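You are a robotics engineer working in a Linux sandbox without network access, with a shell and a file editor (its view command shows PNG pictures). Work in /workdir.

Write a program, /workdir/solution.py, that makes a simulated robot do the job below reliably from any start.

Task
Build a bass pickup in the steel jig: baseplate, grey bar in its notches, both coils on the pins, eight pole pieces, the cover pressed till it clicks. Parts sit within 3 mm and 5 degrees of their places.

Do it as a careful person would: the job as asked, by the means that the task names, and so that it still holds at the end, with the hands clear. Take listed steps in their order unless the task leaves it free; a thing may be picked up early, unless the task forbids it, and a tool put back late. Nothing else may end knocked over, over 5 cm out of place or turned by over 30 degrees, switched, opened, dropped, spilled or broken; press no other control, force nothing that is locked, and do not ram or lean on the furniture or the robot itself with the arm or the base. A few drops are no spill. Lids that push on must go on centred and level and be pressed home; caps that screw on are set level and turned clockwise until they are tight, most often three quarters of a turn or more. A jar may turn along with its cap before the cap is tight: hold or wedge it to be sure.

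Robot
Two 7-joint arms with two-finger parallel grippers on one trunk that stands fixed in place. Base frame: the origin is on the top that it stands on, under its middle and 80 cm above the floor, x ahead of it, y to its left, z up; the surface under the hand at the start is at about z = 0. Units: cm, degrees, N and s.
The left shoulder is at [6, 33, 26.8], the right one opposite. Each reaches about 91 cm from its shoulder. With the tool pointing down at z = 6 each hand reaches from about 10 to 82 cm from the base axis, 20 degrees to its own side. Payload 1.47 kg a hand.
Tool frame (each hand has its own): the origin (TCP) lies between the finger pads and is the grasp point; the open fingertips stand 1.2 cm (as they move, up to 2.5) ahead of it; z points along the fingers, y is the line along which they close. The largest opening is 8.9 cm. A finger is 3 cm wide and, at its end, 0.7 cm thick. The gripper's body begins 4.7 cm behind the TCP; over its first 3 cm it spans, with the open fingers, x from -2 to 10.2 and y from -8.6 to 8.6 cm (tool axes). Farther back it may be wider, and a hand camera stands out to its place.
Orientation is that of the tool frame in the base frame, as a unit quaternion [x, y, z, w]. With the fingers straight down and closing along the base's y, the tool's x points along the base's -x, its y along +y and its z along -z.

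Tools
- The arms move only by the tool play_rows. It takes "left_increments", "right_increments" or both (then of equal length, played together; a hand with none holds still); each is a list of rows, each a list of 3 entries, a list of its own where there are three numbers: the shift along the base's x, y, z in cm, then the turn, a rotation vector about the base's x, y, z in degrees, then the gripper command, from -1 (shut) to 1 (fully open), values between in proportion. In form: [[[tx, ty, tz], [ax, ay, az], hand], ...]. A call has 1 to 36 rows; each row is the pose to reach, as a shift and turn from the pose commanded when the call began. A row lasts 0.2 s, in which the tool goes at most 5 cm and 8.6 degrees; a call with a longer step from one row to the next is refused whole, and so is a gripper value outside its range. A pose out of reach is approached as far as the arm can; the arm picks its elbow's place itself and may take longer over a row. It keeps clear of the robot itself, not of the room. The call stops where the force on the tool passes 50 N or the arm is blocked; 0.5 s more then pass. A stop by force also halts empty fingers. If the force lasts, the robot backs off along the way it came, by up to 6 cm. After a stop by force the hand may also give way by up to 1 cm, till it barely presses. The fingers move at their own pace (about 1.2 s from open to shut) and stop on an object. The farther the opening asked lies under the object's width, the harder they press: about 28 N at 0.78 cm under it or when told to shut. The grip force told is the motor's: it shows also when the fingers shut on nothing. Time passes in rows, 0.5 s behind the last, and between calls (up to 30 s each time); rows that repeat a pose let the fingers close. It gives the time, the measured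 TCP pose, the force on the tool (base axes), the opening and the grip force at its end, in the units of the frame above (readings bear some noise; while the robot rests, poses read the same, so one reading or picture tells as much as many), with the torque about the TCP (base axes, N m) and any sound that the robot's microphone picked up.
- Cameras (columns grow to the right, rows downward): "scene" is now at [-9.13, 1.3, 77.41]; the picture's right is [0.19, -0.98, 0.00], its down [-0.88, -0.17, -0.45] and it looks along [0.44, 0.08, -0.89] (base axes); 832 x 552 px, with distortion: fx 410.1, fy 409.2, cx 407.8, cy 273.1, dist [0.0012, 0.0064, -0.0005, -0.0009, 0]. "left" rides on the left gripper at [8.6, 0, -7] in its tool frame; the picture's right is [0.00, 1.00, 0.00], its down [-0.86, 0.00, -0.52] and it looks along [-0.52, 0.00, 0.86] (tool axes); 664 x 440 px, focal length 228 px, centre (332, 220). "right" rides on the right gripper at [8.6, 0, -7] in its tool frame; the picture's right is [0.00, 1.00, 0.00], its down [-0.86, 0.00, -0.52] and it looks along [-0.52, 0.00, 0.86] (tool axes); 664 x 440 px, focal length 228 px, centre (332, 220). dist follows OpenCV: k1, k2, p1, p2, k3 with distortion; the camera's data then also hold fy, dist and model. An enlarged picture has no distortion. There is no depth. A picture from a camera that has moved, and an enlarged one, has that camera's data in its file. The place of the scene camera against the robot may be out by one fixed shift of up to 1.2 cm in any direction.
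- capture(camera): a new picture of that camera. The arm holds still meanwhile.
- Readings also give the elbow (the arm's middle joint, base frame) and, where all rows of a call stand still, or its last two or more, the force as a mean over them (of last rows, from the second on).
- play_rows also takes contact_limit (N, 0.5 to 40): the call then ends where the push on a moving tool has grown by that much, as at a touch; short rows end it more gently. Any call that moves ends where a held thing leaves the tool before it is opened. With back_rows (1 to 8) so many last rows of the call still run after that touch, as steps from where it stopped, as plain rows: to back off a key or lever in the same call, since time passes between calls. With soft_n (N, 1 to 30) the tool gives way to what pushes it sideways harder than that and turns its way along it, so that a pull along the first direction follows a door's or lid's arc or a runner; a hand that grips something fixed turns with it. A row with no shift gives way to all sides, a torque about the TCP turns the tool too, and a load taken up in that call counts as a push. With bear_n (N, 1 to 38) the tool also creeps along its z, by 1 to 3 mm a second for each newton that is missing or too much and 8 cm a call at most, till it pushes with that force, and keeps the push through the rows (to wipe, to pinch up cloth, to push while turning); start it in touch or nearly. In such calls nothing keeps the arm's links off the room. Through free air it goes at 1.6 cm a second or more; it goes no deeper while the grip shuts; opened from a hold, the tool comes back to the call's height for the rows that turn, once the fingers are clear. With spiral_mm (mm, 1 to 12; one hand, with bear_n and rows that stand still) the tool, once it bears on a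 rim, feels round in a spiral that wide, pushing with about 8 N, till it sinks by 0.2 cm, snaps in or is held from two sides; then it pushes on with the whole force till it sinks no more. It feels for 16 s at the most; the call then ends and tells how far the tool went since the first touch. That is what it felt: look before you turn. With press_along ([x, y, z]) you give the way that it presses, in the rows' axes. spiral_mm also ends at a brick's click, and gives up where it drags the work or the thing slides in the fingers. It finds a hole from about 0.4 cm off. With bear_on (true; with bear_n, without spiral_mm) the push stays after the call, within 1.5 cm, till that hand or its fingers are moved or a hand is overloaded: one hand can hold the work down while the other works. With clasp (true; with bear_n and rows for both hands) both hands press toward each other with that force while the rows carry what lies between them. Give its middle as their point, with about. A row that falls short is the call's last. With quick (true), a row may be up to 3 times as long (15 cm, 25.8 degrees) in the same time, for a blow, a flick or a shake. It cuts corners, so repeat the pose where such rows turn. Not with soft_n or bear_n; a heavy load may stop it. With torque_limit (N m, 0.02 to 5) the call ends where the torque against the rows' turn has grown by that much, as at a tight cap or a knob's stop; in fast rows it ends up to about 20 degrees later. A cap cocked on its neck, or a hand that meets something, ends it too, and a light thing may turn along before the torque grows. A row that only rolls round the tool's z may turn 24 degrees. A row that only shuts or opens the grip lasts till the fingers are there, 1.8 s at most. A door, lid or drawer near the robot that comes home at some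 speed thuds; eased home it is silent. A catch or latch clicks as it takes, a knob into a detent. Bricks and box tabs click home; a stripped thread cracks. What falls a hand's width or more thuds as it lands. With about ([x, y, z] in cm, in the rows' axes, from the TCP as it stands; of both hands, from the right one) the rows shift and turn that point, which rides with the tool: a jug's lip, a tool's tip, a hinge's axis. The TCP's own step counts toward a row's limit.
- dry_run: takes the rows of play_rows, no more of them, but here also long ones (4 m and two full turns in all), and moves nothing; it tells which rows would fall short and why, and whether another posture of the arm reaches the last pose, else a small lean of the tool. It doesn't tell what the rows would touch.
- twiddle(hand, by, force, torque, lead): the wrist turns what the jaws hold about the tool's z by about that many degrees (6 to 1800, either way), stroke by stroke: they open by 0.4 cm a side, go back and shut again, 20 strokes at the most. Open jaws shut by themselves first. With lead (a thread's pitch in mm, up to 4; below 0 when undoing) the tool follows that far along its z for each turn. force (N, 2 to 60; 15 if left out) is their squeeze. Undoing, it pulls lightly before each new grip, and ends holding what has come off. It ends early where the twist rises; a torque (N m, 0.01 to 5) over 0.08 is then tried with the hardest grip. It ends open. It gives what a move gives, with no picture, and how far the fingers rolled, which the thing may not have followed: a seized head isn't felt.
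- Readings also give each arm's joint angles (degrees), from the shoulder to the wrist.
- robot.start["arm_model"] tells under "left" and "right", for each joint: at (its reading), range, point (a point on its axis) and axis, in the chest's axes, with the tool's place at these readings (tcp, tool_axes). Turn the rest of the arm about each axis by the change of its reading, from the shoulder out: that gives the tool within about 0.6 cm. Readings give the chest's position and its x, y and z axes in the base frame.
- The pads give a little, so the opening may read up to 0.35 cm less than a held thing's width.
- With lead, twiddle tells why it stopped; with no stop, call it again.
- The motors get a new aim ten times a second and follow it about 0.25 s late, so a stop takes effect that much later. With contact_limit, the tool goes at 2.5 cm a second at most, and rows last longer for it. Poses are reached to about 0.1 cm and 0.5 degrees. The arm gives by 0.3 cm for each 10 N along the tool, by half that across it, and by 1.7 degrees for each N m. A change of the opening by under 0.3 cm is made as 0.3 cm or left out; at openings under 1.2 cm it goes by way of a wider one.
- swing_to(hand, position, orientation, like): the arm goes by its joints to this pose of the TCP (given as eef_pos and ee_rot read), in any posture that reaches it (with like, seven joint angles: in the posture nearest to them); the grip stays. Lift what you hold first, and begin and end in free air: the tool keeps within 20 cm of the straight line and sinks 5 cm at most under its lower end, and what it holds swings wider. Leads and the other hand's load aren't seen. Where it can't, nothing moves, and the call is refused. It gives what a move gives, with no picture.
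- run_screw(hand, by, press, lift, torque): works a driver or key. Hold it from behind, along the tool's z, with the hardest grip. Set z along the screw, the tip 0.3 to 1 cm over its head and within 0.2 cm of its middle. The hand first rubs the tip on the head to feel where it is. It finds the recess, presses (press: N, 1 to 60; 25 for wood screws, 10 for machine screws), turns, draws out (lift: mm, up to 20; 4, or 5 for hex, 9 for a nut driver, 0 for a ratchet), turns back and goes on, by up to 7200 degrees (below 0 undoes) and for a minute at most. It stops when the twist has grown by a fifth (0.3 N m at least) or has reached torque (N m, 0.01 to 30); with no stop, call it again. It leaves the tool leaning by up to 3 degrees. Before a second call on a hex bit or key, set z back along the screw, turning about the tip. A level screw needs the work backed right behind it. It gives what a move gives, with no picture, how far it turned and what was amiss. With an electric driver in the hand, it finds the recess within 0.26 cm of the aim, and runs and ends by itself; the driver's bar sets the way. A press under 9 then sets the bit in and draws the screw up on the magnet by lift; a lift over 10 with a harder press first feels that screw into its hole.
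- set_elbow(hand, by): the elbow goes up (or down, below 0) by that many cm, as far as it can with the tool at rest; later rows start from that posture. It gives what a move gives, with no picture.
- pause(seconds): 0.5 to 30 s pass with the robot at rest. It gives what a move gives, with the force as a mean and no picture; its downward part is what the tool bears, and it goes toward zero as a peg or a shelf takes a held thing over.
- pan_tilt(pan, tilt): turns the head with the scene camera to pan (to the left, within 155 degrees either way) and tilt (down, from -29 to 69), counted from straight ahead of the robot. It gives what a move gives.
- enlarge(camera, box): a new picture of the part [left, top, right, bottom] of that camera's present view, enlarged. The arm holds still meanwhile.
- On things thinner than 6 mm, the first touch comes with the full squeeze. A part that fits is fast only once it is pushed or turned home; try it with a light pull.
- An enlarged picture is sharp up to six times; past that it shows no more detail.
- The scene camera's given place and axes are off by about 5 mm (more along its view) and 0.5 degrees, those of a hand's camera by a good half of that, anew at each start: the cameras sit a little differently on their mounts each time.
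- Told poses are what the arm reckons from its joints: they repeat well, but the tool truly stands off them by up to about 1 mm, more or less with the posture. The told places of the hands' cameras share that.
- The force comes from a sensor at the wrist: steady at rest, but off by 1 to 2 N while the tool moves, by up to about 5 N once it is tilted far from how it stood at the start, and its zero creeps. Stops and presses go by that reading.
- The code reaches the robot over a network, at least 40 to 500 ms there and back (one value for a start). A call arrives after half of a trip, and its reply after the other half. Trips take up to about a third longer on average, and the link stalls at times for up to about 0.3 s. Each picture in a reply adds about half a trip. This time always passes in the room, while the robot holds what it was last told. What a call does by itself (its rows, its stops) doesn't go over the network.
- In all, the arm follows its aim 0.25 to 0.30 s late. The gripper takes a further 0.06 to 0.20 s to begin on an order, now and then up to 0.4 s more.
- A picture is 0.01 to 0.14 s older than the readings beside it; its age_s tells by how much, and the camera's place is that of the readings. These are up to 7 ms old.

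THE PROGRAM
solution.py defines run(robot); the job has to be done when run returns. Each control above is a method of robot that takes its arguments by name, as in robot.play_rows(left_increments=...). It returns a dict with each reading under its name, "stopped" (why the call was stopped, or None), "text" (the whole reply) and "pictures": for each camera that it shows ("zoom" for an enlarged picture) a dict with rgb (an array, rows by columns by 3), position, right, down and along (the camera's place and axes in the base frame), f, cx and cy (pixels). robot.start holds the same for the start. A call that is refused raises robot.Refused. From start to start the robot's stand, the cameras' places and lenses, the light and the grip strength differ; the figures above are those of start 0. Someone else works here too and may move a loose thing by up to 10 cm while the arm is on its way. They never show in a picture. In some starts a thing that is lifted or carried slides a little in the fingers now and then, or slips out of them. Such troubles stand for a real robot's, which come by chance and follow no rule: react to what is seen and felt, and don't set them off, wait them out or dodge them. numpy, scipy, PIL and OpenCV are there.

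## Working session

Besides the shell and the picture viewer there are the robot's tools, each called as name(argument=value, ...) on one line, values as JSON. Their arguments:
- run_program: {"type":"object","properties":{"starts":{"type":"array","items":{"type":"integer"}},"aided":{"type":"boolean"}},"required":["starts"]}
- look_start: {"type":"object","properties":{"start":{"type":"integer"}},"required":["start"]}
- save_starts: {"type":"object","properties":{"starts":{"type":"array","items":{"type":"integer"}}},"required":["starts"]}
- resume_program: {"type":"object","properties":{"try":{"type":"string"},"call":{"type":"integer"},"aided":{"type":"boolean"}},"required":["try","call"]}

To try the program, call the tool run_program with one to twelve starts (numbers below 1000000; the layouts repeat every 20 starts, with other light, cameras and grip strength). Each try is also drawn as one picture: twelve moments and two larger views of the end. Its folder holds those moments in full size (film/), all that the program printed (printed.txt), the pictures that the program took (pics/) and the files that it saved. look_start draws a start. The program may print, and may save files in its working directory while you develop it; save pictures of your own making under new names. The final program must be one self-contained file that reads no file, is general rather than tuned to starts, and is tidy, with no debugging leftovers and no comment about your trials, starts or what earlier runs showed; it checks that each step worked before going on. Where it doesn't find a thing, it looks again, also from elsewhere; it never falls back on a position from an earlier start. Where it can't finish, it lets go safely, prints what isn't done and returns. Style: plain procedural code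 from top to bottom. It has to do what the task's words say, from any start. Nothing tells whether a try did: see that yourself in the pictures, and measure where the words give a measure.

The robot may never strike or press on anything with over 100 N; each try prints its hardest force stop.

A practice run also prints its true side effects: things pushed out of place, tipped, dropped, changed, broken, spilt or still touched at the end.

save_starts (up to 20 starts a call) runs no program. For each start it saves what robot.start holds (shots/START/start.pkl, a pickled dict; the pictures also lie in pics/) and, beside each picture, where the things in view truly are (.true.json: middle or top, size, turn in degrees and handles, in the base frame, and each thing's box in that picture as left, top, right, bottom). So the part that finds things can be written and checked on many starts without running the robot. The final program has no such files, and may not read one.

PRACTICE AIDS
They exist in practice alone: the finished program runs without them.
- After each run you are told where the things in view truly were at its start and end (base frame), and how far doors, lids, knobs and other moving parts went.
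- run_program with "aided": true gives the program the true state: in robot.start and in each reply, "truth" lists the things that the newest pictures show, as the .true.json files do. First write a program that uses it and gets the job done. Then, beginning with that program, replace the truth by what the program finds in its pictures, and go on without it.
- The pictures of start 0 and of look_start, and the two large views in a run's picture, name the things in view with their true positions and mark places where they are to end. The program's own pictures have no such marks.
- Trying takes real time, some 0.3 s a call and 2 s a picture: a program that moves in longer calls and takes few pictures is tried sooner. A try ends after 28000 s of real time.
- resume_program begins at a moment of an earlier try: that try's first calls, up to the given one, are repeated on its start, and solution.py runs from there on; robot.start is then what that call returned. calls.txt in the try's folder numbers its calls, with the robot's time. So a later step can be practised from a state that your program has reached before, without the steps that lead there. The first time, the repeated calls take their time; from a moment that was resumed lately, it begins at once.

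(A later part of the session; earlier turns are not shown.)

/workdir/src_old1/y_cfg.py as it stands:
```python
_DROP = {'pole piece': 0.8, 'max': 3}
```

```bash
cd /workdir && cat src/f_job.py; cat src/z_dev.py; cat src/y_drop.py; cat mk.sh mkres.py
```

```text
# ---------------------------------------------------------------- the steps of the job

def step_of(name, part, place, depth, entry, enough):
    """`place` is the part's seat on the baseplate. The fingertips reach `depth` under the part's top.
    Aimed amiss, it lands `entry` above its seat; it may be let go once it is down to `enough`."""
    return SimpleNamespace(name=name, part=part, place=pose_of(place), depth=depth, entry=entry, enough=enough)


POLE_STEPS = [step_of(f"pole piece {n + 1}", POLE, (x, y, 0.4), 0.9, 1.85, 1.5)
              for n, (x, y) in enumerate(product(HOLES, (-ROW, ROW)))]
STEPS = [step_of("baseplate", PLATE, (0, 0, 0), 1.76, 0.35, 0.5),
         step_of("bar", BAR, (0, 0, 0.4), 0.47, 0.57, 0.28),
         step_of("first coil", COIL, (0, -ROW, 0.99), 0.9, 0.82, 0.4),
         step_of("second coil", COIL, (0, ROW, 0.99), 0.42, 0.82, 0.62),
         *POLE_STEPS,
         step_of("cover", COVER, (0, 0, 0.4), 1.7, 1.85, 0.35)]
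# Ways to grip a part, tried in turn where something is in the fingers' way: how far
# from its middle, turned by how much, and the least depth at which the fingers hold it.
GRASPS = {"baseplate": [(0, 0, 1.55), (3.8, 0, 1.1), (-3.8, 0, 1.1)],
          "bar": [(along, 0, 0.27) for along in (0, -2, 2, -3.5, 3.5)],
          "coil": [(along, 0, 0.25) for along in (0, -2.5, 2.5)],
          "cover": [(along, 0, 0.7) for along in (0, -3, 3)],
          "pole piece": [(0, 0, 0.4), (0, 90, 0.4), (0.9, 0, 0.4), (-0.9, 0, 0.4), (0.9, 90, 0.4), (-0.9, 90, 0.4)],
          "fallen pole piece": [(-1.4, 0, 0.55), (1.4, 0, 0.55), (1.25, 90, 0.4), (-1.25, 90, 0.4)]}


def is_done(cell, step):
    return any(step is other for other in cell.done)


def look_at(cell, part, pose, radius):
    """The pose of a part that should lie within `radius` of `pose`, or None if it doesn't."""
    views = [photograph(cell, pose, part["size"] + (2 * radius, 2 * radius, 0))]
    turns = [turn @ moved(pose, *-pose[:3, 3]) for turn in turned([0] if part is POLE else range(-8, 9, 4))]
    guesses = [pose, *search(part, views, pose[:3, 3], radius, turns, count=2)]
    seen, support = best_fit(part, guesses, views, RESTING_SLACK, 0.2, built_solids(cell))
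    return seen if support > 0.55 else None


def grasp_of(part, pose, along, turn, depth, folded):
    """The part's frame turned to suit the hand, and where the fingertips go. They lean half as much as the part."""
    frame = facing(pose @ level((0, 0, 0), turn), folded)
    tips = pose_of(place_points(frame, (along, 0, part["size"][2] - depth)), difference(frame, flat(frame))[1] / 2)
    return frame, tips @ level((0, 0, 0), yaw_of(frame)) @ pose_of(turn=(0, -3 if part is FALLEN_POLE else 0, 0))


def pick(cell, part, pose, depth):
    """Grip a loose part. Returns its pose in the tool's frame, or None if it isn't there or can't be gripped."""
    folded = apart(pose, SHOULDER) < NEAREST
    above = pose_of((0, 0, max(6.5, cell.bench + 7.5 - pose[2, 3] - part["size"][2]) + depth)) @ DOWN
    travel(cell, grasp_of(part, pose, 0, 0, depth, folded)[1] @ above, part["size"][1] + 0.9, folded)
    pose = look_at(cell, part, pose, 1.0)
    for play, (along, turn, least) in product((0.9, 0.45), GRASPS[part["name"]]):
        if pose is None:
            break
        width = part["size"][0 if turn else 1]
        frame, tips = grasp_of(part, pose, along, turn, depth, folded)
        grasp = tips @ pose_of((0, 0, fingertip(width))) @ DOWN
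        travel(cell, tips @ above, width + play, folded)
        if not move(cell, grasp, step=0.3, contact_limit=3):
            move(cell, moved(cell.tool, z=fingertip(width) - fingertip(cell.width) + 0.08))
        short, aside = cell.tool[2, 3] - grasp[2, 3], apart(cell.tool, grasp)
        seen = look_at(cell, part, pose, 0.5)
        if seen is not None and apart(seen, pose) < 0.4 and short < depth - least and aside < 0.3:
            set_fingers(cell, width - 1.6)
            if not -(0.9 if part is PLATE and along else 0.2) < cell.width - width < 0.2:
                return None
            cell.held, cell.gripped = part, cell.width
            twist = np.eye(4) if part is POLE or not turn else inverse(frame) @ pose
            grip = inverse(cell.tool @ DOWN) @ seen @ inverse(pose) @ frame
            return DOWN @ pose_of(grip[:3, 3] * (1, 0, 1), (0, difference(grip, np.eye(4))[1][1], 0)) @ twist
        pose = seen if seen is not None or short < depth else pose
    return None


def carry(cell, grip, goal):
    """Lift the held part clear of its neighbours and bring it to `goal`."""
    lowest, hand = corners_of(cell.tool @ grip, cell.held["size"])[:, 2].min(), goal @ inverse(grip)
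    height = max(cell.tool[2, 3] + max(1.5, cell.bench + 3.4 - lowest), hand[2, 3])
    if not (move(cell, at_height(cell.tool, height), step=1.2) and move(cell, at_height(hand, height), hand, hand, step=2)):
        raise Stuck(f"the {cell.held['name']} met something on its way")


def measure_grip(cell, part, grip):
    """The held part's pose in the tool's frame, which changes if it slides; None if it isn't seen."""
    expected = cell.tool @ grip
    view = photograph(cell, moved(expected, z=-0.4), part["size"] + (1.5, 1.5, 0.4))
    slack, tips = ((0.04, 0.04, 0.1, 1, 2, 0.1), [0]) if part is WHOLE_POLE else ((0.15, 0.05, 0.1, 0.5, 2, 0.3), [0, -6, 6])
    pose, support = best_fit(part, [expected @ pose_of((x, 0, 0)) for x in (0, -0.1, 0.1)], [view], slack, 0.12)
    if support < 0.7:
        guesses = [moved(expected, z=-slide) @ pose_of(turn=(0, tip, 0)) for slide in np.arange(0, 1, 0.15) for tip in tips]
        pose, support = best_fit(part, [pose, *guesses], [view], slack, 0.15)
    return inverse(cell.tool) @ pose if support > 0.5 else None


def room_at(cell, part, spot):
    """How far a part at this spot would be from the nearest loose one."""
    outline = place_points(spot, part["edges"][:, :3])[:, :2]
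    return min((cdist(outline, place_points(pose, other["edges"][:, :3])[:, :2]).min() for other, pose in cell.loose), default=99)


def set_aside(cell, grip):
    """Put the held part down where another has left room, to take it up afresh."""
    part = cell.held
    spots = [spot for spot in cell.spots if apart(spot, SHOULDER) > NEAREST + 1 and room_at(cell, part, spot) > 2.4]
    if not spots:
        raise Stuck(f"there is no room to put the {part['name']} down")
    spot = min(spots, key=lambda spot: abs(np.cos(np.radians(yaw_of(spot)))))
    hand = spot @ inverse(grip) @ DOWN
    spot = spot if facing(hand, cell.folded) is hand else spot @ level((0, 0, 0), 180)
    carry(cell, grip, moved(spot, z=3.4 if cell.folded else 5.2))
    move(cell, moved(spot, z=-0.5) @ inverse(grip), step=0.2, contact_limit=3)
    pose = at_height(flat(cell.tool @ grip), cell.bench)
    let_go(cell)
    cell.loose.append((part, pose))


def lower_into(cell, step, seat, grip):
    """Lower the held part into its seat, feeling round for it if it lands on a rim. Returns whether it went in."""
    goal = seat @ inverse(grip)
    if move(cell, moved(goal, z=step.entry + 0.9), moved(goal, z=step.entry + 0.25), step=0.25, contact_limit=4):
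        move(cell, at_height(goal, cell.tool[2, 3]), moved(goal, z=-0.3), step=0.1, contact_limit=6)
    if step.enough < cell.tool[2, 3] - goal[2, 3] < step.entry + 0.3:
        command(cell, "play_rows", left_increments=rows_of([cell.tool] * 2, cell.tool, cell.opening),
                bear_n=8, spiral_mm=3, press_along=[0, 0, -1])
    return cell.tool[2, 3] - goal[2, 3] < step.enough and apart(cell.tool, goal) < 0.4


def put_in(cell, step, grip):
    """Bring the held part over its seat, see how it sits in the fingers, and lower it in.
    A fallen pole piece is stood up by turning the hand on its side."""
    part, seat, upright = WHOLE_POLE if step.part is POLE else step.part, cell.plate @ step.place, np.eye(4)
    if cell.held is FALLEN_POLE:
        outward = seat[:2, 3] - SHOULDER[:2, 3]
        seat, upright = level(seat[:3, 3], np.degrees(np.arctan2(outward[1], outward[0])) + 50), STOOD_UP
        carry(cell, grip, level(moved(seat, z=4)[:3, 3], 90))
        carry(cell, grip, moved(seat, z=6))
    for _ in range(2):
        carry(cell, grip, moved(seat, z=step.entry + 1.3) @ inverse(upright))
        seen = measure_grip(cell, part, grip @ upright)
        if seen is None:
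            break
        grip = seen @ inverse(upright)
        if tilt_of(cell.tool @ seen) > 6:
            break
        if lower_into(cell, step, seat, seen):
            if part is COVER:
                move(cell, moved(cell.tool, z=-1.3), step=0.1, contact_limit=30)
            return let_go(cell)
    return set_aside(cell, grip)


def press_cover(cell):
    """Press on both margins of the cover with the fingertips."""
    on_top = cell.plate @ pose_of((0, 0, 2.6 + fingertip(3.9))) @ DOWN
    travel(cell, moved(on_top, z=1.5), 3.9)
    move(cell, moved(on_top, z=-1.5), step=0.1, contact_limit=36)
    let_go(cell)


def inspect(cell, steps):
    """Measure the jig and what it holds anew, and note which of these steps' parts are in their seats."""
    stack = joined([(step.part, step.place) for step in STEPS if is_done(cell, step) or step is steps[0]])
    for _ in range(2):
        views = []
        for side in (-3.5, 3.5):
            travel(cell, cell.jig @ pose_of((2.5, side, 10)) @ DOWN, cell.opening)
            views.append(photograph(cell, moved(cell.jig, z=2), (14.8, 9.2, 2)))
        jig, support = fit(JIG, cell.jig, views, RESTING_SLACK, 0.25, solids_of(stack, cell.plate))
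        if support > 0.55:
            break
        follow_jig(cell)
    else:
        jig = cell.jig
    plate = at_height(flat(jig @ inverse(cell.jig) @ cell.plate), cell.plate[2, 3])
    cell.jig = at_height(flat(jig), cell.bench)
    guesses = [plate @ pose_of((x, 0, 0)) for x in (0, -0.12, 0.12)]
    seen, support = best_fit(stack, guesses, views, (0.1, 0.1, 0.02, 0.05, 0.05, 1), 0.12, solids_of(JIG, cell.jig))
    cell.plate = flat(seen) if support > 0.5 and apart(seen, cell.jig) < 0.3 else plate
    cell.done = [step for step in cell.done if not any(step is other for other in steps)]
    for step in steps:
        if is_seated(cell, step, views):
            cell.done.append(step)


def sits_at(pose, seat):
    shift, turn = difference(facing(pose), seat)
    return np.abs(shift).max() < 0.2 and np.linalg.norm(turn) < 2.5


def is_seated(cell, step, views):
    seat = cell.plate @ step.place
    slack = (0.06, 0.06, 0.15, 0.5, 0.5, 0.1) if step.part is POLE else (0.1, 0.1, 0.15, 1, 1, 1)
    seen, support = fit(step.part, seat, views, slack, 0.15, built_solids(cell))
    if step.part is POLE:
        top, coil = (colour_at(views, seat, [(r * np.cos(a), r * np.sin(a), z) for a in range(12)])
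                     for r, z in ((0.25, 2.2), (0.8, 1.85)))
        support *= top[2] > 1.15 * coil[2]
    return support > 0.6 and sits_at(seen, seat)


def fit_part(cell, step, part, pose):
    """One attempt to take a loose part to its seat. Returns where it is if that is not known for sure."""
    try:
        grip = pick(cell, part, pose, step.depth)
        if grip is None:
            let_go(cell)
            return pose
        awkward = part is FALLEN_POLE and (grip[0, 3] > 0 or grip[0, 0] > -0.9)
        if cell.folded or awkward or tilt_of(cell.tool @ grip) > 5:
            return set_aside(cell, grip)
        put_in(cell, step, grip)
    except Slipped:
        let_go(cell)
    return cell.tool


def build(cell):
    lost_at, setbacks = None, 0
    while len(cell.done) < len(STEPS):
        step, *later = [step for step in STEPS if not is_done(cell, step)]
        part, pose = choose_part(cell, step.part, 1 + sum(other.part is step.part for other in later), lost_at)
        cell.clicked = cell.clicked and step.part is COVER
        if part is step.part and sits_at(pose, cell.plate @ step.place):
            cell.done.append(step)
        else:
            lost_at = fit_part(cell, step, part, pose)
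            if apart(cell.tool, cell.jig) < 9:
                inspect(cell, [step, *(other for other in POLE_STEPS if step.part is POLE and other is not step)])
        if is_done(cell, step):
            lost_at, setbacks = None, 0
        elif (setbacks := setbacks + 1) > 12:
            raise Stuck(f"the {step.name} doesn't go into its place")
    for _ in range(2):
        if not cell.clicked:
            press_cover(cell)
    if not cell.clicked:
        cell.done.pop()
        raise Stuck("the cover doesn't click")


def new_cell(robot, tool, lens):
    """All that is known of the robot and the work."""
    return SimpleNamespace(robot=robot, tool=tool, lens=lens, seat=inverse(tool) @ lens["told"], mount=np.eye(4),
                           width=WIDE_OPEN, opening=WIDE_OPEN, folded=False, held=None, gripped=0.0, clicked=False,
                           bench=0.0, grey=None, jig=None, plate=None,
                           done=[], loose=[], others=[], mistaken=[], spots=[])


def run(robot):
    cell = new_cell(robot, hand_pose(robot.start, "left"), make_view(robot.start["pictures"]["left"]))
    try:
        rough = spot_jig(cell)
        right = hand_pose(robot.start, "right")
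        parked = right.copy()
        parked[:3, 3] = (44, rough[1, 3] - 30, 55)
        command(cell, "play_rows", right_increments=rows_of(path_through(right, [parked], 4.5), right, WIDE_OPEN))
        swing(cell, (*rough[:2, 3], 28), folded=False)
        measure_jig(cell, rough)
        take_stock(cell)
        build(cell)
        print("The pickup is built and its cover has clicked.")
    except (Stuck, robot.Refused) as reason:
        print(f"Stopped: {reason}. Not done:", ", ".join(step.name for step in STEPS if not is_done(cell, step)))
    if cell.held:
        cell.held = None
        move(cell, at_height(cell.tool, 0), step=0.25, contact_limit=3)
        let_go(cell)
    move(cell, at_height(cell.tool, max(cell.tool[2, 3], cell.bench + 22)))


# ================= DEV ONLY
import sys as _sys, pickle as _pickle, time as _time, traceback as _tb
_D = dict(n=0, t=0, F=None, truth=None, cell=None, ev=[])
def _log(*a):
    if _D['F'] is None: _D['F'] = open('log.txt', 'w')
    print(f"{_D['t']:.0f}", *a, file=_D['F'], flush=True)
def _p(T): return '(%.2f %.2f %.2f y%.1f t%.1f)' % (*T[:3, 3], yaw_of(T), tilt_of(T)) if T is not None else 'None'
def _who(k=2):
    f = _sys._getframe(k); o = []
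    while f and len(o) < 2:
        n = f.f_code.co_name
        if not n.startswith(('_', '<')) and n not in ('move', 'command', 'best_fit', 'photograph', 'fit'): o.append(n)
        f = f.f_back
    return '<'.join(o)
_command, _photograph, _fit, _best_fit, _confirm, _inspect, _run, _genuine, _lower, _choose = command, photograph, fit, best_fit, confirm, inspect, run, is_genuine, lower_into, choose_part
def command(cell, control, **a):
    _D['cell'] = cell
    if 'spiral_mm' in a: _D['spiral'] = cell.tool
    t0 = _time.time()
    try: r = _command(cell, control, **a)
    except Slipped:
        _log('SLIPPED', _who(), _p(cell.tool)); _D['ev'].append('slip@%d' % _D['t']); raise
    k = control[:4] + ('C' if 'contact_limit' in a else ''); _D.setdefault('real', {}); _D['real'][k] = _D['real'].get(k, 0) + _time.time() - t0
    _D['t'] = r.get('t', _D['t']); _D['truth'] = r.get('truth'); _D['r'] = r
    if control == 'enlarge': _D['pic'] = r['pictures']['zoom']
    if 'left_eef_pos' in r:
        _log('   .', _who(), control if control != 'play_rows' else '', _p(cell.tool @ DOWN), 'w', cell.width, 'F', r['left_wrist_force'], (r['stopped'] or '')[15:60].replace('(left hand): the ', ''), [l for l in r['text'].splitlines() if 'heard' in l] or '', np.round(r['left_joint angles']).astype(int).tolist())
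    return r
def photograph(cell, pose, size):
    v = _photograph(cell, pose, size); _D['n'] += 1; v['n'] = _D['n']; who = _who()
    _log('PIC', _D['n'], who)
    if _D['truth'] and who.startswith('overlook<search') and _D.get('tt') != str(_D['truth'])[:2000] and _D['n'] % 3 == 0:
        T = _D['truth']; T = T['things'] if isinstance(T, dict) else T
        _log('  truth', [(t['name'].split()[-1], *np.round(t['centre'], 1).tolist(), t.get('yaw')) for t in T if t['name'].split()[-1] in _D['kind'].split()])
    pic = {**_D['pic'], 'rgb': cv2.imencode('.jpg', np.asarray(_D['pic']['rgb'], np.uint8), [1, 97, cv2.IMWRITE_JPEG_SAMPLING_FACTOR, cv2.IMWRITE_JPEG_SAMPLING_FACTOR_444])[1]}
    _pickle.dump(dict(pic=pic, tool=cell.tool, width=cell.width, mount=cell.mount, pose=pose, size=size, who=who, truth=_D['truth'], bench=cell.bench, grey=cell.grey, held=cell.held and cell.held['name'],
                      jig=cell.jig, plate=cell.plate, done=[s.name for s in cell.done], loose=[(p['name'], T) for p, T in cell.loose], ignored=[(p['name'], T) for p, T in cell.others]), open('p%03d.pkl' % _D['n'], 'wb'))
    return v
def fit(part, guess, views, slack, reach=0.15, screens=()):
    p, s = _fit(part, guess, views, slack, reach, screens); who = _who()
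    if not _D.get('quiet') and not who.startswith('sightings'):
        d, a = difference(p, guess); _log('  fit', who, part['name'], '%.2f' % s, _p(p), 'd', np.round(d, 2), np.round(a, 1))
    _D.setdefault('sup', {})[tuple(p[:2, 3])] = s; _D['last'] = (p, s)
    return p, s
def best_fit(part, guesses, views, slack, reach, screens=()):
    _D['quiet'] = 1; p, s = _best_fit(part, guesses, views, slack, reach, screens); _D['quiet'] = 0
    d, a = difference(p, guesses[0]); _log('  best', _who(), part['name'], '%.2f' % s, _p(p), 'd', np.round(d, 2), np.round(a, 1))
    return p, s
_weak = weakest_side
def weakest_side(part, pose, views):
    w = _weak(part, pose, views); _D.setdefault('weak', {})[tuple(pose[:2, 3])] = w; _D['w'] = w; return w
def is_genuine(cell, part, pose, views):
    g = _genuine(cell, part, pose, views); k = tuple(pose[:2, 3]); _log('  found', part['name'], '%.2f/%.2f' % (_D['sup'].get(k, 0), _D['weak'].get(k, 0)), _p(pose), 'ok' if g else 'FAKE'); return g
def confirm(cell, part, guess):
    _D['w'] = -1; p = _confirm(cell, part, guess); _log('CONFIRM', part['name'], 'weak %.2f' % _D['w'], _p(p)); return p
def lower_into(cell, step, seat, grip):
    _D['spiral'] = None; ok = _lower(cell, step, seat, grip); d = ((cell.tool @ grip) - seat)[:3, 3]
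    _log('LOWER', step.name, ok, 'off', np.round(d, 2), 'SPIRAL from %s' % np.round((_D['spiral'] @ grip - seat)[:3, 3], 2) if _D['spiral'] is not None else '')
    if _D['spiral'] is not None or not ok: _D['ev'].append(step.name.replace(' piece ', '') + (':spiral' if ok else ':FAIL'))
    return ok
_seated = is_seated
def is_seated(cell, step, views):
    _D['quiet'] = step.part is POLE; ok = _seated(cell, step, views); _D['quiet'] = 0
    if step.part is POLE:
        top, coil = (colour_at(views, cell.plate @ step.place, [(r * np.cos(a), r * np.sin(a), z) for a in range(12)]) for r, z in ((0.25, 2.2), (0.8, 1.85)))
        _log('  pole', step.name[-1], int(ok), '%.2f' % _D['last'][1], np.round(_D['last'][0][:3, 3] - (cell.plate @ step.place)[:3, 3], 2), 'blue %.2f' % (top[2] / coil[2]), top.astype(int), coil.astype(int))
    return ok
def choose_part(cell, kind, needed, lost_at):
    _D['kind'] = kind['name']
    if lost_at is not None: _D['ev'].append('lost:%s@%d' % (kind['name'], _D['t']))
    r = _choose(cell, kind, needed, lost_at); _log('CHOSE', r[0]['name'], _p(r[1])); return r
def run(robot):
    t0 = _time.time()
    try: _run(robot)
    except Exception: print(_tb.format_exc()[-700:])
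    _log('REAL', {k: round(v) for k, v in _D['real'].items()}, 'cpu', round(_time.process_time()))
    print('t', _D['t'], 'real', round(_time.time() - t0), 'pics', _D['n'], ' '.join(_D['ev']))
# dev: induced drops
_carry = carry
_rng = np.random.default_rng(int(_time.time() * 1000) % 100000)
def carry(cell, grip, goal):
    start, hand = cell.tool @ grip, goal @ inverse(grip)
    if apart(start, goal) > 3 and _who().startswith('put_in') and _rng.random() < _DROP.get(cell.held['name'], 0) and _D.get('drops', 0) < _DROP['max']:
        _D['drops'] = _D.get('drops', 0) + 1
        height = max(cell.tool[2, 3] + max(0, cell.bench + 3.4 - start[2, 3]), hand[2, 3])
        move(cell, at_height(cell.tool, height), step=1.2)
        path = path_through(cell.tool, [at_height(hand, height), hand], 2)
        k = int(_rng.integers(0, len(path))); name = cell.held['name']; w = cell.width; cell.held = None
        rows = rows_of(path[:k + 2], cell.tool, cell.opening)
        for r in rows[k:]: r[2] = 2 * (w + 0.8) / WIDE_OPEN - 1
        cell.opening = w + 0.8
        command(cell, 'play_rows', left_increments=rows)
        _log('DROPPED', name, k, len(path), _p(cell.tool)); _D['ev'].append('DROP:%s@%d' % (name.split()[0], _D['t']))
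        raise Slipped
    return _carry(cell, grip, goal)
#!/bin/bash
cd /workdir
cat src/a_head.py src/b_shapes.py src/c_vision.py src/d_arm.py src/e_find.py src/f_job.py > final.py
if [ "$1" = final ]; then cp final.py solution.py; else cat final.py src/z_dev.py $1 > solution.py; fi
python -c "import solution" && wc -l final.py
# usage: mkres.py run picture_n  -> src/y_res.py that restores the state saved with that picture
from dv import *
run,n=sys.argv[1],int(sys.argv[2]); extra=sys.argv[3] if len(sys.argv)>3 else ''
r=pickle.load(open(f'{rdir(run)}/p{n:03d}.pkl','rb'))
r0=P(run,pics(run,'look_at')[0])
def A(x): return 'np.array(%s)'%np.round(x,6).tolist()
spots=[at_height(flat(T),r['bench']) for k in (PLATE,COIL) for p,T in r0['loose'] if p is k]+[r0['pose']]
open('src/y_res.py','w').write(f'''
_PARTS = {{p['name']: p for p in (JIG, PLATE, BAR, COIL, POLE, COVER, FALLEN_POLE)}}
def _run(robot):
    st = robot.capture(camera='left'); tool, lens = hand_pose(robot.start, "left"), make_view(st["pictures"]["left"])
    cell = new_cell(robot, tool, lens)
    cell.width = cell.opening = robot.start['left_gripper_width']; cell.mount = {A(r['mount'])}; cell.bench = {r['bench']}; cell.grey = {A(r['grey'])}
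    cell.jig = {A(r['jig'])}; cell.plate = {A(r['plate'])}; cell.done = [s for s in STEPS if s.name in {r['done']}]
    cell.loose = [{', '.join('(_PARTS[%r], %s)'%(a,A(b)) for a,b in r['loose'])}]
    cell.others = [{', '.join('(_PARTS[%r], %s)'%(a,A(b)) for a,b in r['ignored'] if a=='cover')}]
    cell.spots = [{', '.join(A(b) for b in spots)}]
    {extra}
    try: build(cell); print('built', cell.clicked)
    except (Stuck, robot.Refused) as e: print('stuck', e)
''')
```

```bash
cd /workdir && ls runs | tail -8; ls runs/023_start0 | head -30; grep -v "   \. " runs/023_start0/log.txt | head -90 | cut -c1-200
```

```text
020_start0
020_start13
020_start4
020_start8
021_start13
021_start8
022_start0
023_start0
calls.txt
film
film.png
log.txt
p001.pkl
p002.pkl
p003.pkl
p004.pkl
p005.pkl
p006.pkl
p007.pkl
p008.pkl
p009.pkl
p010.pkl
p011.pkl
p012.pkl
p013.pkl
p014.pkl
p015.pkl
p016.pkl
p017.pkl
p018.pkl
p019.pkl
p020.pkl
p021.pkl
p022.pkl
p023.pkl
p024.pkl
p025.pkl
p026.pkl
0 CHOSE pole piece (20.72 -4.06 1.60 y90.0 t0.0)
268 PIC 1 look_at<pick
268   best look_at<pick pole piece 0.97 (20.78 -4.10 1.60 y90.0 t0.0) d [ 0.06 -0.04  0.  ] [ 0.  0. -0.]
274 PIC 2 look_at<pick
274   best look_at<pick pole piece 0.95 (20.78 -4.10 1.60 y90.0 t0.0) d [0.01 0.   0.  ] [0. 0. 0.]
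280 PIC 3 measure_grip<put_in
280   best measure_grip<put_in pole piece 0.94 (27.06 5.44 7.03 y89.7 t1.4) d [ 0.02 -0.12  0.06] [-1.   0.9 -0. ]
287 LOWER pole piece 2 True off [ 0.06 -0.04  0.51] 
291 PIC 4 inspect<build
293 PIC 5 inspect<build
293   fit inspect<build jig 0.87 (28.24 8.31 1.61 y90.3 t0.0) d [-0.01  0.01  0.02] [-0.  0.  0.]
293   best inspect<build stack 0.87 (28.24 8.34 3.52 y89.8 t0.0) d [-0.   -0.02  0.03] [-0. -0.  0.]
293   pole 2 1 0.87 [-0.02  0.   -0.  ] blue 2.84 [137 132 120] [47 44 42]
293   pole 1 1 0.86 [ 0.04 -0.02 -0.01] blue 2.18 [118 102  84] [43 40 38]
293   pole 3 0 0.55 [-0.   -0.02 -0.08] blue 0.02 [32  5  0] [46 44 40]
293   pole 4 0 0.58 [-0.01 -0.02 -0.08] blue 0.03 [36  9  1] [50 48 45]
293   pole 5 0 0.63 [-0.01 -0.03 -0.13] blue 0.03 [23  5  1] [48 46 42]
293   pole 6 0 0.61 [-0.03 -0.02 -0.13] blue 0.04 [28  7  1] [51 50 48]
293   pole 7 0 0.71 [-0.   -0.04 -0.15] blue 0.05 [29  7  2] [51 49 47]
293   pole 8 0 0.71 [-0.01 -0.05 -0.15] blue 0.05 [32  7  2] [51 50 46]
293 CHOSE pole piece (24.88 -8.23 1.60 y90.0 t0.0)
296 PIC 6 look_at<pick
296   best look_at<pick pole piece 0.98 (24.96 -8.34 1.60 y90.0 t0.0) d [ 0.08 -0.11 -0.  ] [-0.  0. -0.]
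302 PIC 7 look_at<pick
302   best look_at<pick pole piece 0.99 (25.00 -8.31 1.60 y90.0 t0.0) d [0.04 0.03 0.  ] [0. 0. 0.]
308 DROPPED pole piece 1 10 (26.45 -3.16 10.87 y-90.2 t0.4)
312 PIC 8 overlook<search_area
314 PIC 9 overlook<search_area
314   truth [('piece', 26.9, 5.5, 4.9, -92.0), ('piece', 20.8, -8.4, 2.7, -90.0), ('piece', 20.8, -12.6, 2.7, -90.0), ('piece', 20.8, -16.8, 2.7, -90.0), ('piece', 29.5, 5.5, 4.9, -91.0), ('piece', 27
315 PIC 10 overlook<search_area
315   found pole piece 0.63/0.50 (24.96 -4.21 0.44 y90.0 t0.0) FAKE
315   found pole piece 0.58/0.42 (20.82 -4.26 0.53 y90.0 t0.0) FAKE
315   found pole piece 0.60/0.33 (24.96 -8.42 0.54 y90.0 t0.0) FAKE
315   found fallen pole piece 0.59/0.24 (27.39 -1.96 1.79 y92.6 t0.0) FAKE
315   found fallen pole piece 0.56/0.24 (30.65 -3.05 6.38 y-0.5 t0.0) FAKE
315   found pole piece 0.63/0.51 (24.97 -4.22 0.46 y90.0 t0.0) FAKE
315   found fallen pole piece 0.61/0.49 (27.29 -1.85 1.65 y87.8 t5.6) ok
331 PIC 11 overlook<confirm
333 PIC 12 overlook<confirm
335 PIC 13 overlook<confirm
335   best confirm<confirm fallen pole piece 0.75 (27.24 -1.85 1.64 y92.7 t6.3) d [-0.04 -0.   -0.01] [ 0.7 -0.5  4.8]
335 CONFIRM fallen pole piece weak 0.81 (27.24 -1.85 1.60 y92.7 t0.0)
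335 CHOSE fallen pole piece (27.24 -1.85 1.60 y92.7 t0.0)
338 PIC 14 look_at<pick
338   best look_at<pick fallen pole piece 0.89 (27.26 -1.87 1.60 y94.8 t0.0) d [ 0.02 -0.02  0.  ] [0.  0.  2.1]
343 PIC 15 look_at<pick
343   best look_at<pick fallen pole piece 0.94 (27.26 -1.84 1.60 y94.6 t0.0) d [0.   0.03 0.  ] [ 0.   0.  -0.1]
350 PIC 16 look_at<pick
350   best look_at<pick fallen pole piece 0.94 (27.28 -1.86 1.61 y94.7 t0.0) d [ 0.01 -0.01  0.  ] [0. 0. 0.]
359 PIC 17 look_at<pick
359   best look_at<pick fallen pole piece 0.81 (27.21 -1.89 1.61 y94.2 t0.0) d [-0.07 -0.03  0.  ] [ 0.   0.  -0.4]
364 PIC 18 look_at<pick
364   best look_at<pick fallen pole piece 0.70 (27.21 -1.91 1.61 y94.6 t0.0) d [ 0.01 -0.02 -0.  ] [ 0.  -0.   0.3]
372 PIC 19 look_at<pick
372   best look_at<pick fallen pole piece 0.97 (27.27 -1.88 1.61 y94.9 t0.0) d [0.06 0.03 0.  ] [0.  0.  0.3]
378 PIC 20 look_at<pick
378   best look_at<pick fallen pole piece 0.95 (27.26 -1.84 1.61 y94.5 t0.0) d [-0.01  0.03  0.  ] [ 0.  -0.  -0.4]
387 PIC 21 look_at<pick
387   best look_at<pick fallen pole piece 0.80 (27.23 -1.90 1.61 y94.3 t0.0) d [-0.03 -0.06  0.  ] [ 0.   0.  -0.2]
393 PIC 22 look_at<pick
393   best look_at<pick fallen pole piece 0.77 (27.56 -1.49 1.61 y93.0 t0.0) d [ 0.33  0.4  -0.  ] [ 0.   0.  -1.3]
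399 PIC 23 overlook<search_area
401 PIC 24 overlook<search_area
401   truth [('piece', 27.0, 5.5, 4.9, -92.0), ('piece', 20.8, -8.4, 2.7, -90.0), ('piece', 20.8, -12.6, 2.7, -90.0), ('piece', 20.8, -16.8, 2.7, -90.0), ('piece', 29.5, 5.5, 4.9, -91.0), ('piece', 27
403 PIC 25 overlook<search_area
403   found pole piece 0.58/0.49 (20.89 -4.32 0.60 y90.0 t0.0) FAKE
403   found pole piece 0.59/0.44 (24.98 -4.25 0.46 y90.0 t0.0) FAKE
403   found fallen pole piece 0.64/0.39 (27.28 -1.83 1.44 y94.2 t0.0) ok
412 PIC 26 overlook<confirm
414 PIC 27 overlook<confirm
416 PIC 28 overlook<confirm
416   best confirm<confirm fallen pole piece 0.83 (27.27 -1.94 1.71 y94.8 t0.1) d [-0.01 -0.12  0.27] [0.1 0.  0.6]
416 CONFIRM fallen pole piece weak 0.75 (27.27 -1.94 1.60 y94.8 t0.0)
416 CHOSE fallen pole piece (27.27 -1.94 1.60 y94.8 t0.0)
419 PIC 29 look_at<pick
419   best look_at<pick fallen pole piece 0.89 (27.27 -1.86 1.60 y94.9 t0.0) d [0.   0.08 0.  ] [0.  0.  0.1]
426 PIC 30 look_at<pick
426   best look_at<pick fallen pole piece 0.93 (27.27 -1.83 1.60 y94.6 t0.0) d [-0.    0.03  0.  ] [ 0.   0.  -0.3]
432 PIC 31 look_at<pick
432   best look_at<pick fallen pole piece 0.97 (27.29 -1.89 1.61 y94.8 t0.0) d [ 0.02 -0.06  0.  ] [0.  0.  0.1]
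441 PIC 32 look_at<pick
441   best look_at<pick fallen pole piece 0.79 (27.21 -1.91 1.61 y94.4 t0.0) d [-0.08 -0.02  0.  ] [ 0.   0.  -0.4]
447 PIC 33 look_at<pick
447   best look_at<pick fallen pole piece 0.69 (27.23 -1.89 1.61 y94.4 t0.0) d [0.02 0.02 0.  ] [-0. -0.  0.]
455 PIC 34 look_at<pick
455   best look_at<pick fallen pole piece 0.95 (27.29 -1.86 1.61 y94.8 t0.0) d [0.05 0.02 0.  ] [0.  0.  0.4]
461 PIC 35 look_at<pick
461   best look_at<pick fallen pole piece 0.95 (27.28 -1.90 1.61 y94.8 t0.0) d [-0.01 -0.04  0.  ] [ 0.  0. -0.]
470 PIC 36 look_at<pick
470   best look_at<pick fallen pole piece 0.80 (27.23 -1.92 1.61 y94.5 t0.0) d [-0.05 -0.02  0.  ] [-0.   0.  -0.3]
```

```bash
cd /workdir && cat dv.py sh.py t15.py; cat src/y_cfg.py
```

```text
import glob,pickle,os,sys,time
for f in ('a_head','b_shapes','c_vision','d_arm','e_find','f_job'): exec(open(f'/workdir/src/{f}.py').read())
PARTS={p['name']:p for p in (JIG,PLATE,BAR,COIL,POLE,COVER,FALLEN_POLE)}
def rundir(s): return sorted(glob.glob(f'/workdir/runs/01[45]_start{s}'))[-1]
def recs(d,tag):
    d=rundir(d) if isinstance(d,int) else '/workdir/runs/'+d
    return [pickle.load(open(f,'rb')) for f in sorted(glob.glob(f'{d}/z*_{tag}.pkl'))]
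def tool(r):
    T=pose_of(r['pos']); T[:3,:3]=Rotation.from_quat(r['rot']).as_matrix(); return T
def vw(r,mount=np.eye(4)): return make_view(r['pic'],mount,finger_boxes(tool(r),r['width']))
def tr(r,name,near=None):
    T=r['truth']; T=T['things'] if isinstance(T,dict) else T
    c=[t for t in T if t['name'].endswith(name)]
    if near is None: near=np.array(r['pos'])-[0,0,2]
    return min(c,key=lambda t:np.linalg.norm(np.array(t['centre'])[:len(near)]-near)) if c else None
def rdir(run): return sorted(glob.glob(f'/workdir/runs/*{run}'))[-1]
def P(run,n):
    r=pickle.load(open(f'{rdir(run)}/p{n:03d}.pkl','rb')); r['pic']['rgb']=cv2.imdecode(r['pic']['rgb'],1); r['n']=n
    r['v']=make_view(r['pic'],r['mount'],finger_boxes(r['tool'],r['width']))
    r['done']=[s for s in STEPS if s.name in r.get('done',[])]
    for k in('loose','ignored'): r[k]=[(PARTS[a],b) for a,b in r[k]]
    r['cell']=SimpleNamespace(**{k:r.get(k) for k in('jig','plate','done','loose','ignored','bench','grey','tool')},held=PARTS.get(r['held']),others=r['ignored'],mistaken=[])
    return r
def pics(run,who=''):
    return [int(l.split()[2]) for l in open(rdir(run)+'/log.txt') if ' PIC ' in l and who in l]
def draw(view,items,scale=1):
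    im=cv2.resize(view['rgb'].astype(np.uint8)[:,:,::-1],None,fx=scale,fy=scale,interpolation=cv2.INTER_CUBIC).copy()
    for it in items:
        part,pose=it[:2]
        P,_=visible_edges(part,pose,view,it[2] if len(it)>2 else ())
        if len(P):
          for u in (project(view,place_points(pose,P))+.5)*scale-.5: cv2.circle(im,(int(round(u[0]*16)),int(round(u[1]*16))),12,(0,255,0),-1,cv2.LINE_AA,4)
    return im
def sheet(ims,cols,out='/workdir/v/a.png',sc=1):
    ims=[cv2.resize(i,(int(664*sc),int(440*sc)),interpolation=cv2.INTER_AREA) for i in ims]
    while len(ims)%cols: ims.append(np.zeros_like(ims[0]))
    cv2.imwrite(out,np.vstack([np.hstack(ims[i:i+cols]) for i in range(0,len(ims),cols)]))
def ps(T): return '(%.2f %.2f %.2f y%.1f t%.1f)' % (*T[:3, 3], yaw_of(T), tilt_of(T))
np.set_printoptions(precision=3,suppress=True,linewidth=160)
from dv import *
run,cols,sc=sys.argv[1],int(sys.argv[2]),float(sys.argv[3]); ims=[]
for n in sys.argv[4:]:
    rr,_,k=n.rpartition(':'); r=P(rr or run,int(k)); im=draw(r['v'],[]); cv2.putText(im,n+' '+r['who'],(5,20),0,.7,(0,0,255),2); ims.append(im)
sheet(ims,cols,sc=sc)
from dv import *
def show(tag,part,views,cell,centre,radius,turns,rise,count,slack,reach,thr=.5,model=None):
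    t=time.time(); G=search(part,views,centre,radius,turns,rise,count); t1=time.time()-t
    out=[]
    for k,g in enumerate(G):
        p,s=fit(model or part,g,views,slack,reach,built_solids(cell))
        if s>thr: out.append('#%d %.2f/%.2f %s%s'%(k,s,weakest_side(model or part,p,views),ps(p),'T' if is_taken(cell,part,p) else ''))
    print(tag,part['name'],'%.1f+%.1fs'%(t1,time.time()-t-t1),'\n    '+'\n    '.join(out))
def load(run,n,k=3):
    rs=[P(run,n+i) for i in range(k)]; c=rs[0]['cell']; c.loose=[]; c.ignored=[]
    return [r['v'] for r in rs],c,rs[0]['pose']
if __name__=='__main__':
  for n in (5,15,29,44,51,55,59):
    V,c,p=load('022_start0',n); ce=(*p[:2,3],c.bench-1.6)
    show(n,FALLEN_POLE,V,c,ce,11,turned(range(0,180,10)),6,8,LEVEL_SLACK,.2,.45)
    show(n,WHOLE_POLE,V,c,ce,11,turned([90]),6,16,LEVEL_SLACK,.2,.62)
_DROP = {'pole piece': 0.7, 'max': 4}
```

```bash
cd /workdir && awk '$1>=335 && $1<=398' runs/023_start0/log.txt | grep "   \. " | cut -c1-150; python sh.py 023_start0 2 0.9 9 12 14 17
```

```text
335    . travel<overlook  (33.25 -1.91 11.50 y89.8 t0.4) w 8.83 F [0.0, 0.1, -0.2]   [25, 5, 27, 132, -3, 43, -36]
338    . travel<pick  (27.17 -2.23 9.09 y92.8 t3.2) w 1.79 F [0.1, -0.1, -0.3]   [29, 4, 31, 137, -5, 42, -24]
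340    . travel<pick  (27.50 -3.67 9.09 y94.8 t3.1) w 1.79 F [0.0, 0.2, -0.2]   [30, 7, 30, 134, -7, 43, -20]
342    . pick<fit_part  (27.47 -3.50 6.35 y94.8 t3.1) w 1.79 F [-0.7, 0.1, 0.5] 12 force on the tool changed  [30, 11, 30, 135, -10, 39, -17]
343    . pick<fit_part  (27.47 -3.51 6.43 y94.8 t3.1) w 1.79 F [-0.4, 0.2, -0.8]   [30, 10, 30, 135, -10, 39, -17]
345    . travel<pick  (27.10 -0.81 9.06 y94.8 t2.8) w 1.79 F [-0.2, -0.1, -0.7]   [28, 2, 30, 140, -3, 41, -24]
349    . pick<fit_part  (27.19 -0.64 4.88 y94.3 t3.0) w 1.79 F [-0.3, -0.3, 0.1] 17 force on the tool changed  [28, 8, 29, 141, -10, 34, -20]
350    . pick<fit_part  (27.19 -0.62 4.89 y94.3 t3.0) w 1.79 F [-0.2, -0.3, -0.2]   [28, 8, 29, 141, -10, 34, -20]
354    . travel<pick  (26.46 -1.91 9.12 y-175.4 t3.0) w 3.07 F [0.2, 0.1, 0.0]   [30, 2, 29, 140, 2, 40, 61]
358    . pick<fit_part  (26.21 -1.93 4.93 y-175.0 t3.1) w 3.14 F [-0.2, 0.5, 0.9] 17 force on the tool changed  [30, 9, 28, 142, -2, 32, 65]
359    . pick<fit_part  (26.23 -1.93 5.06 y-175.0 t3.1) w 3.07 F [0.3, 0.5, -0.1]   [30, 8, 28, 142, -2, 32, 65]
360    . travel<pick  (28.87 -1.79 9.06 y-175.9 t3.1) w 3.07 F [0.1, 0.2, 0.1]   [28, 4, 28, 137, 1, 40, 59]
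363    . pick<fit_part  (28.65 -1.76 6.30 y-175.9 t3.1) w 3.07 F [-0.3, 0.4, 0.6] 12 force on the tool changed  [28, 8, 27, 139, -2, 36, 61]
364    . pick<fit_part  (28.66 -1.76 6.40 y-175.9 t3.1) w 3.07 F [0.1, -0.1, -0.1]   [28, 8, 27, 139, -2, 36, 61]
368    . travel<pick  (27.40 -3.72 9.11 y94.4 t2.9) w 1.41 F [-0.5, 0.5, -0.3]   [26, 7, 34, 134, -7, 43, -20]
371    . pick<fit_part  (27.31 -3.55 6.35 y94.5 t3.0) w 1.41 F [-0.8, 0.2, 0.3] 11 force on the tool changed  [27, 11, 33, 136, -12, 38, -16]
372    . pick<fit_part  (27.31 -3.55 6.35 y94.5 t3.0) w 1.41 F [-0.5, 0.4, 0.2]   [27, 11, 33, 136, -12, 38, -16]
374    . travel<pick  (27.18 -0.87 9.17 y95.0 t2.9) w 1.41 F [-0.3, 0.1, -0.2]   [25, 2, 34, 140, -4, 41, -24]
378    . pick<fit_part  (27.19 -0.71 4.86 y95.1 t3.0) w 1.41 F [-0.2, 0.0, -0.4] 17 force on the tool changed  [25, 9, 32, 141, -11, 34, -18]
378    . pick<fit_part  (27.19 -0.68 4.95 y95.1 t3.0) w 1.41 F [0.2, 0.1, -0.7]   [25, 9, 32, 141, -11, 34, -18]
382    . travel<pick  (26.35 -1.86 9.05 y-175.8 t3.2) w 2.59 F [0.0, 0.2, -0.1]   [27, 2, 32, 140, 3, 40, 61]
386    . pick<fit_part  (26.19 -2.00 4.82 y-175.3 t3.1) w 2.59 F [-0.4, -0.1, 0.3] 17 force on the tool changed  [28, 9, 31, 141, -3, 32, 66]
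387    . pick<fit_part  (26.20 -1.88 4.93 y-175.3 t3.1) w 2.59 F [-0.2, -0.3, 0.6]   [28, 9, 31, 142, -3, 32, 65]
389    . travel<pick  (28.85 -1.83 9.08 y-175.8 t2.8) w 2.59 F [0.3, 0.5, -0.5]   [25, 4, 31, 137, 0, 40, 60]
392    . pick<fit_part  (28.77 -1.84 6.32 y-175.8 t2.8) w 2.59 F [0.3, 0.3, 0.4] 12 force on the tool changed  [26, 9, 30, 138, -3, 36, 62]
393    . pick<fit_part  (28.77 -1.88 6.41 y-175.8 t2.8) w 2.59 F [-0.1, 0.3, -0.4]   [26, 8, 30, 138, -3, 36, 62]
395    . set_fingers<let_go  (28.78 -1.88 6.42 y-175.8 t2.8) w 3.49 F [0.1, 0.1, -0.1]   [26, 8, 30, 138, -3, 36, 62]
396    . let_go<fit_part  (28.70 -1.80 11.63 y-175.8 t2.8) w 3.49 F [0.0, 0.2, -0.3]   [25, 0, 31, 136, 3, 45, 58]
```

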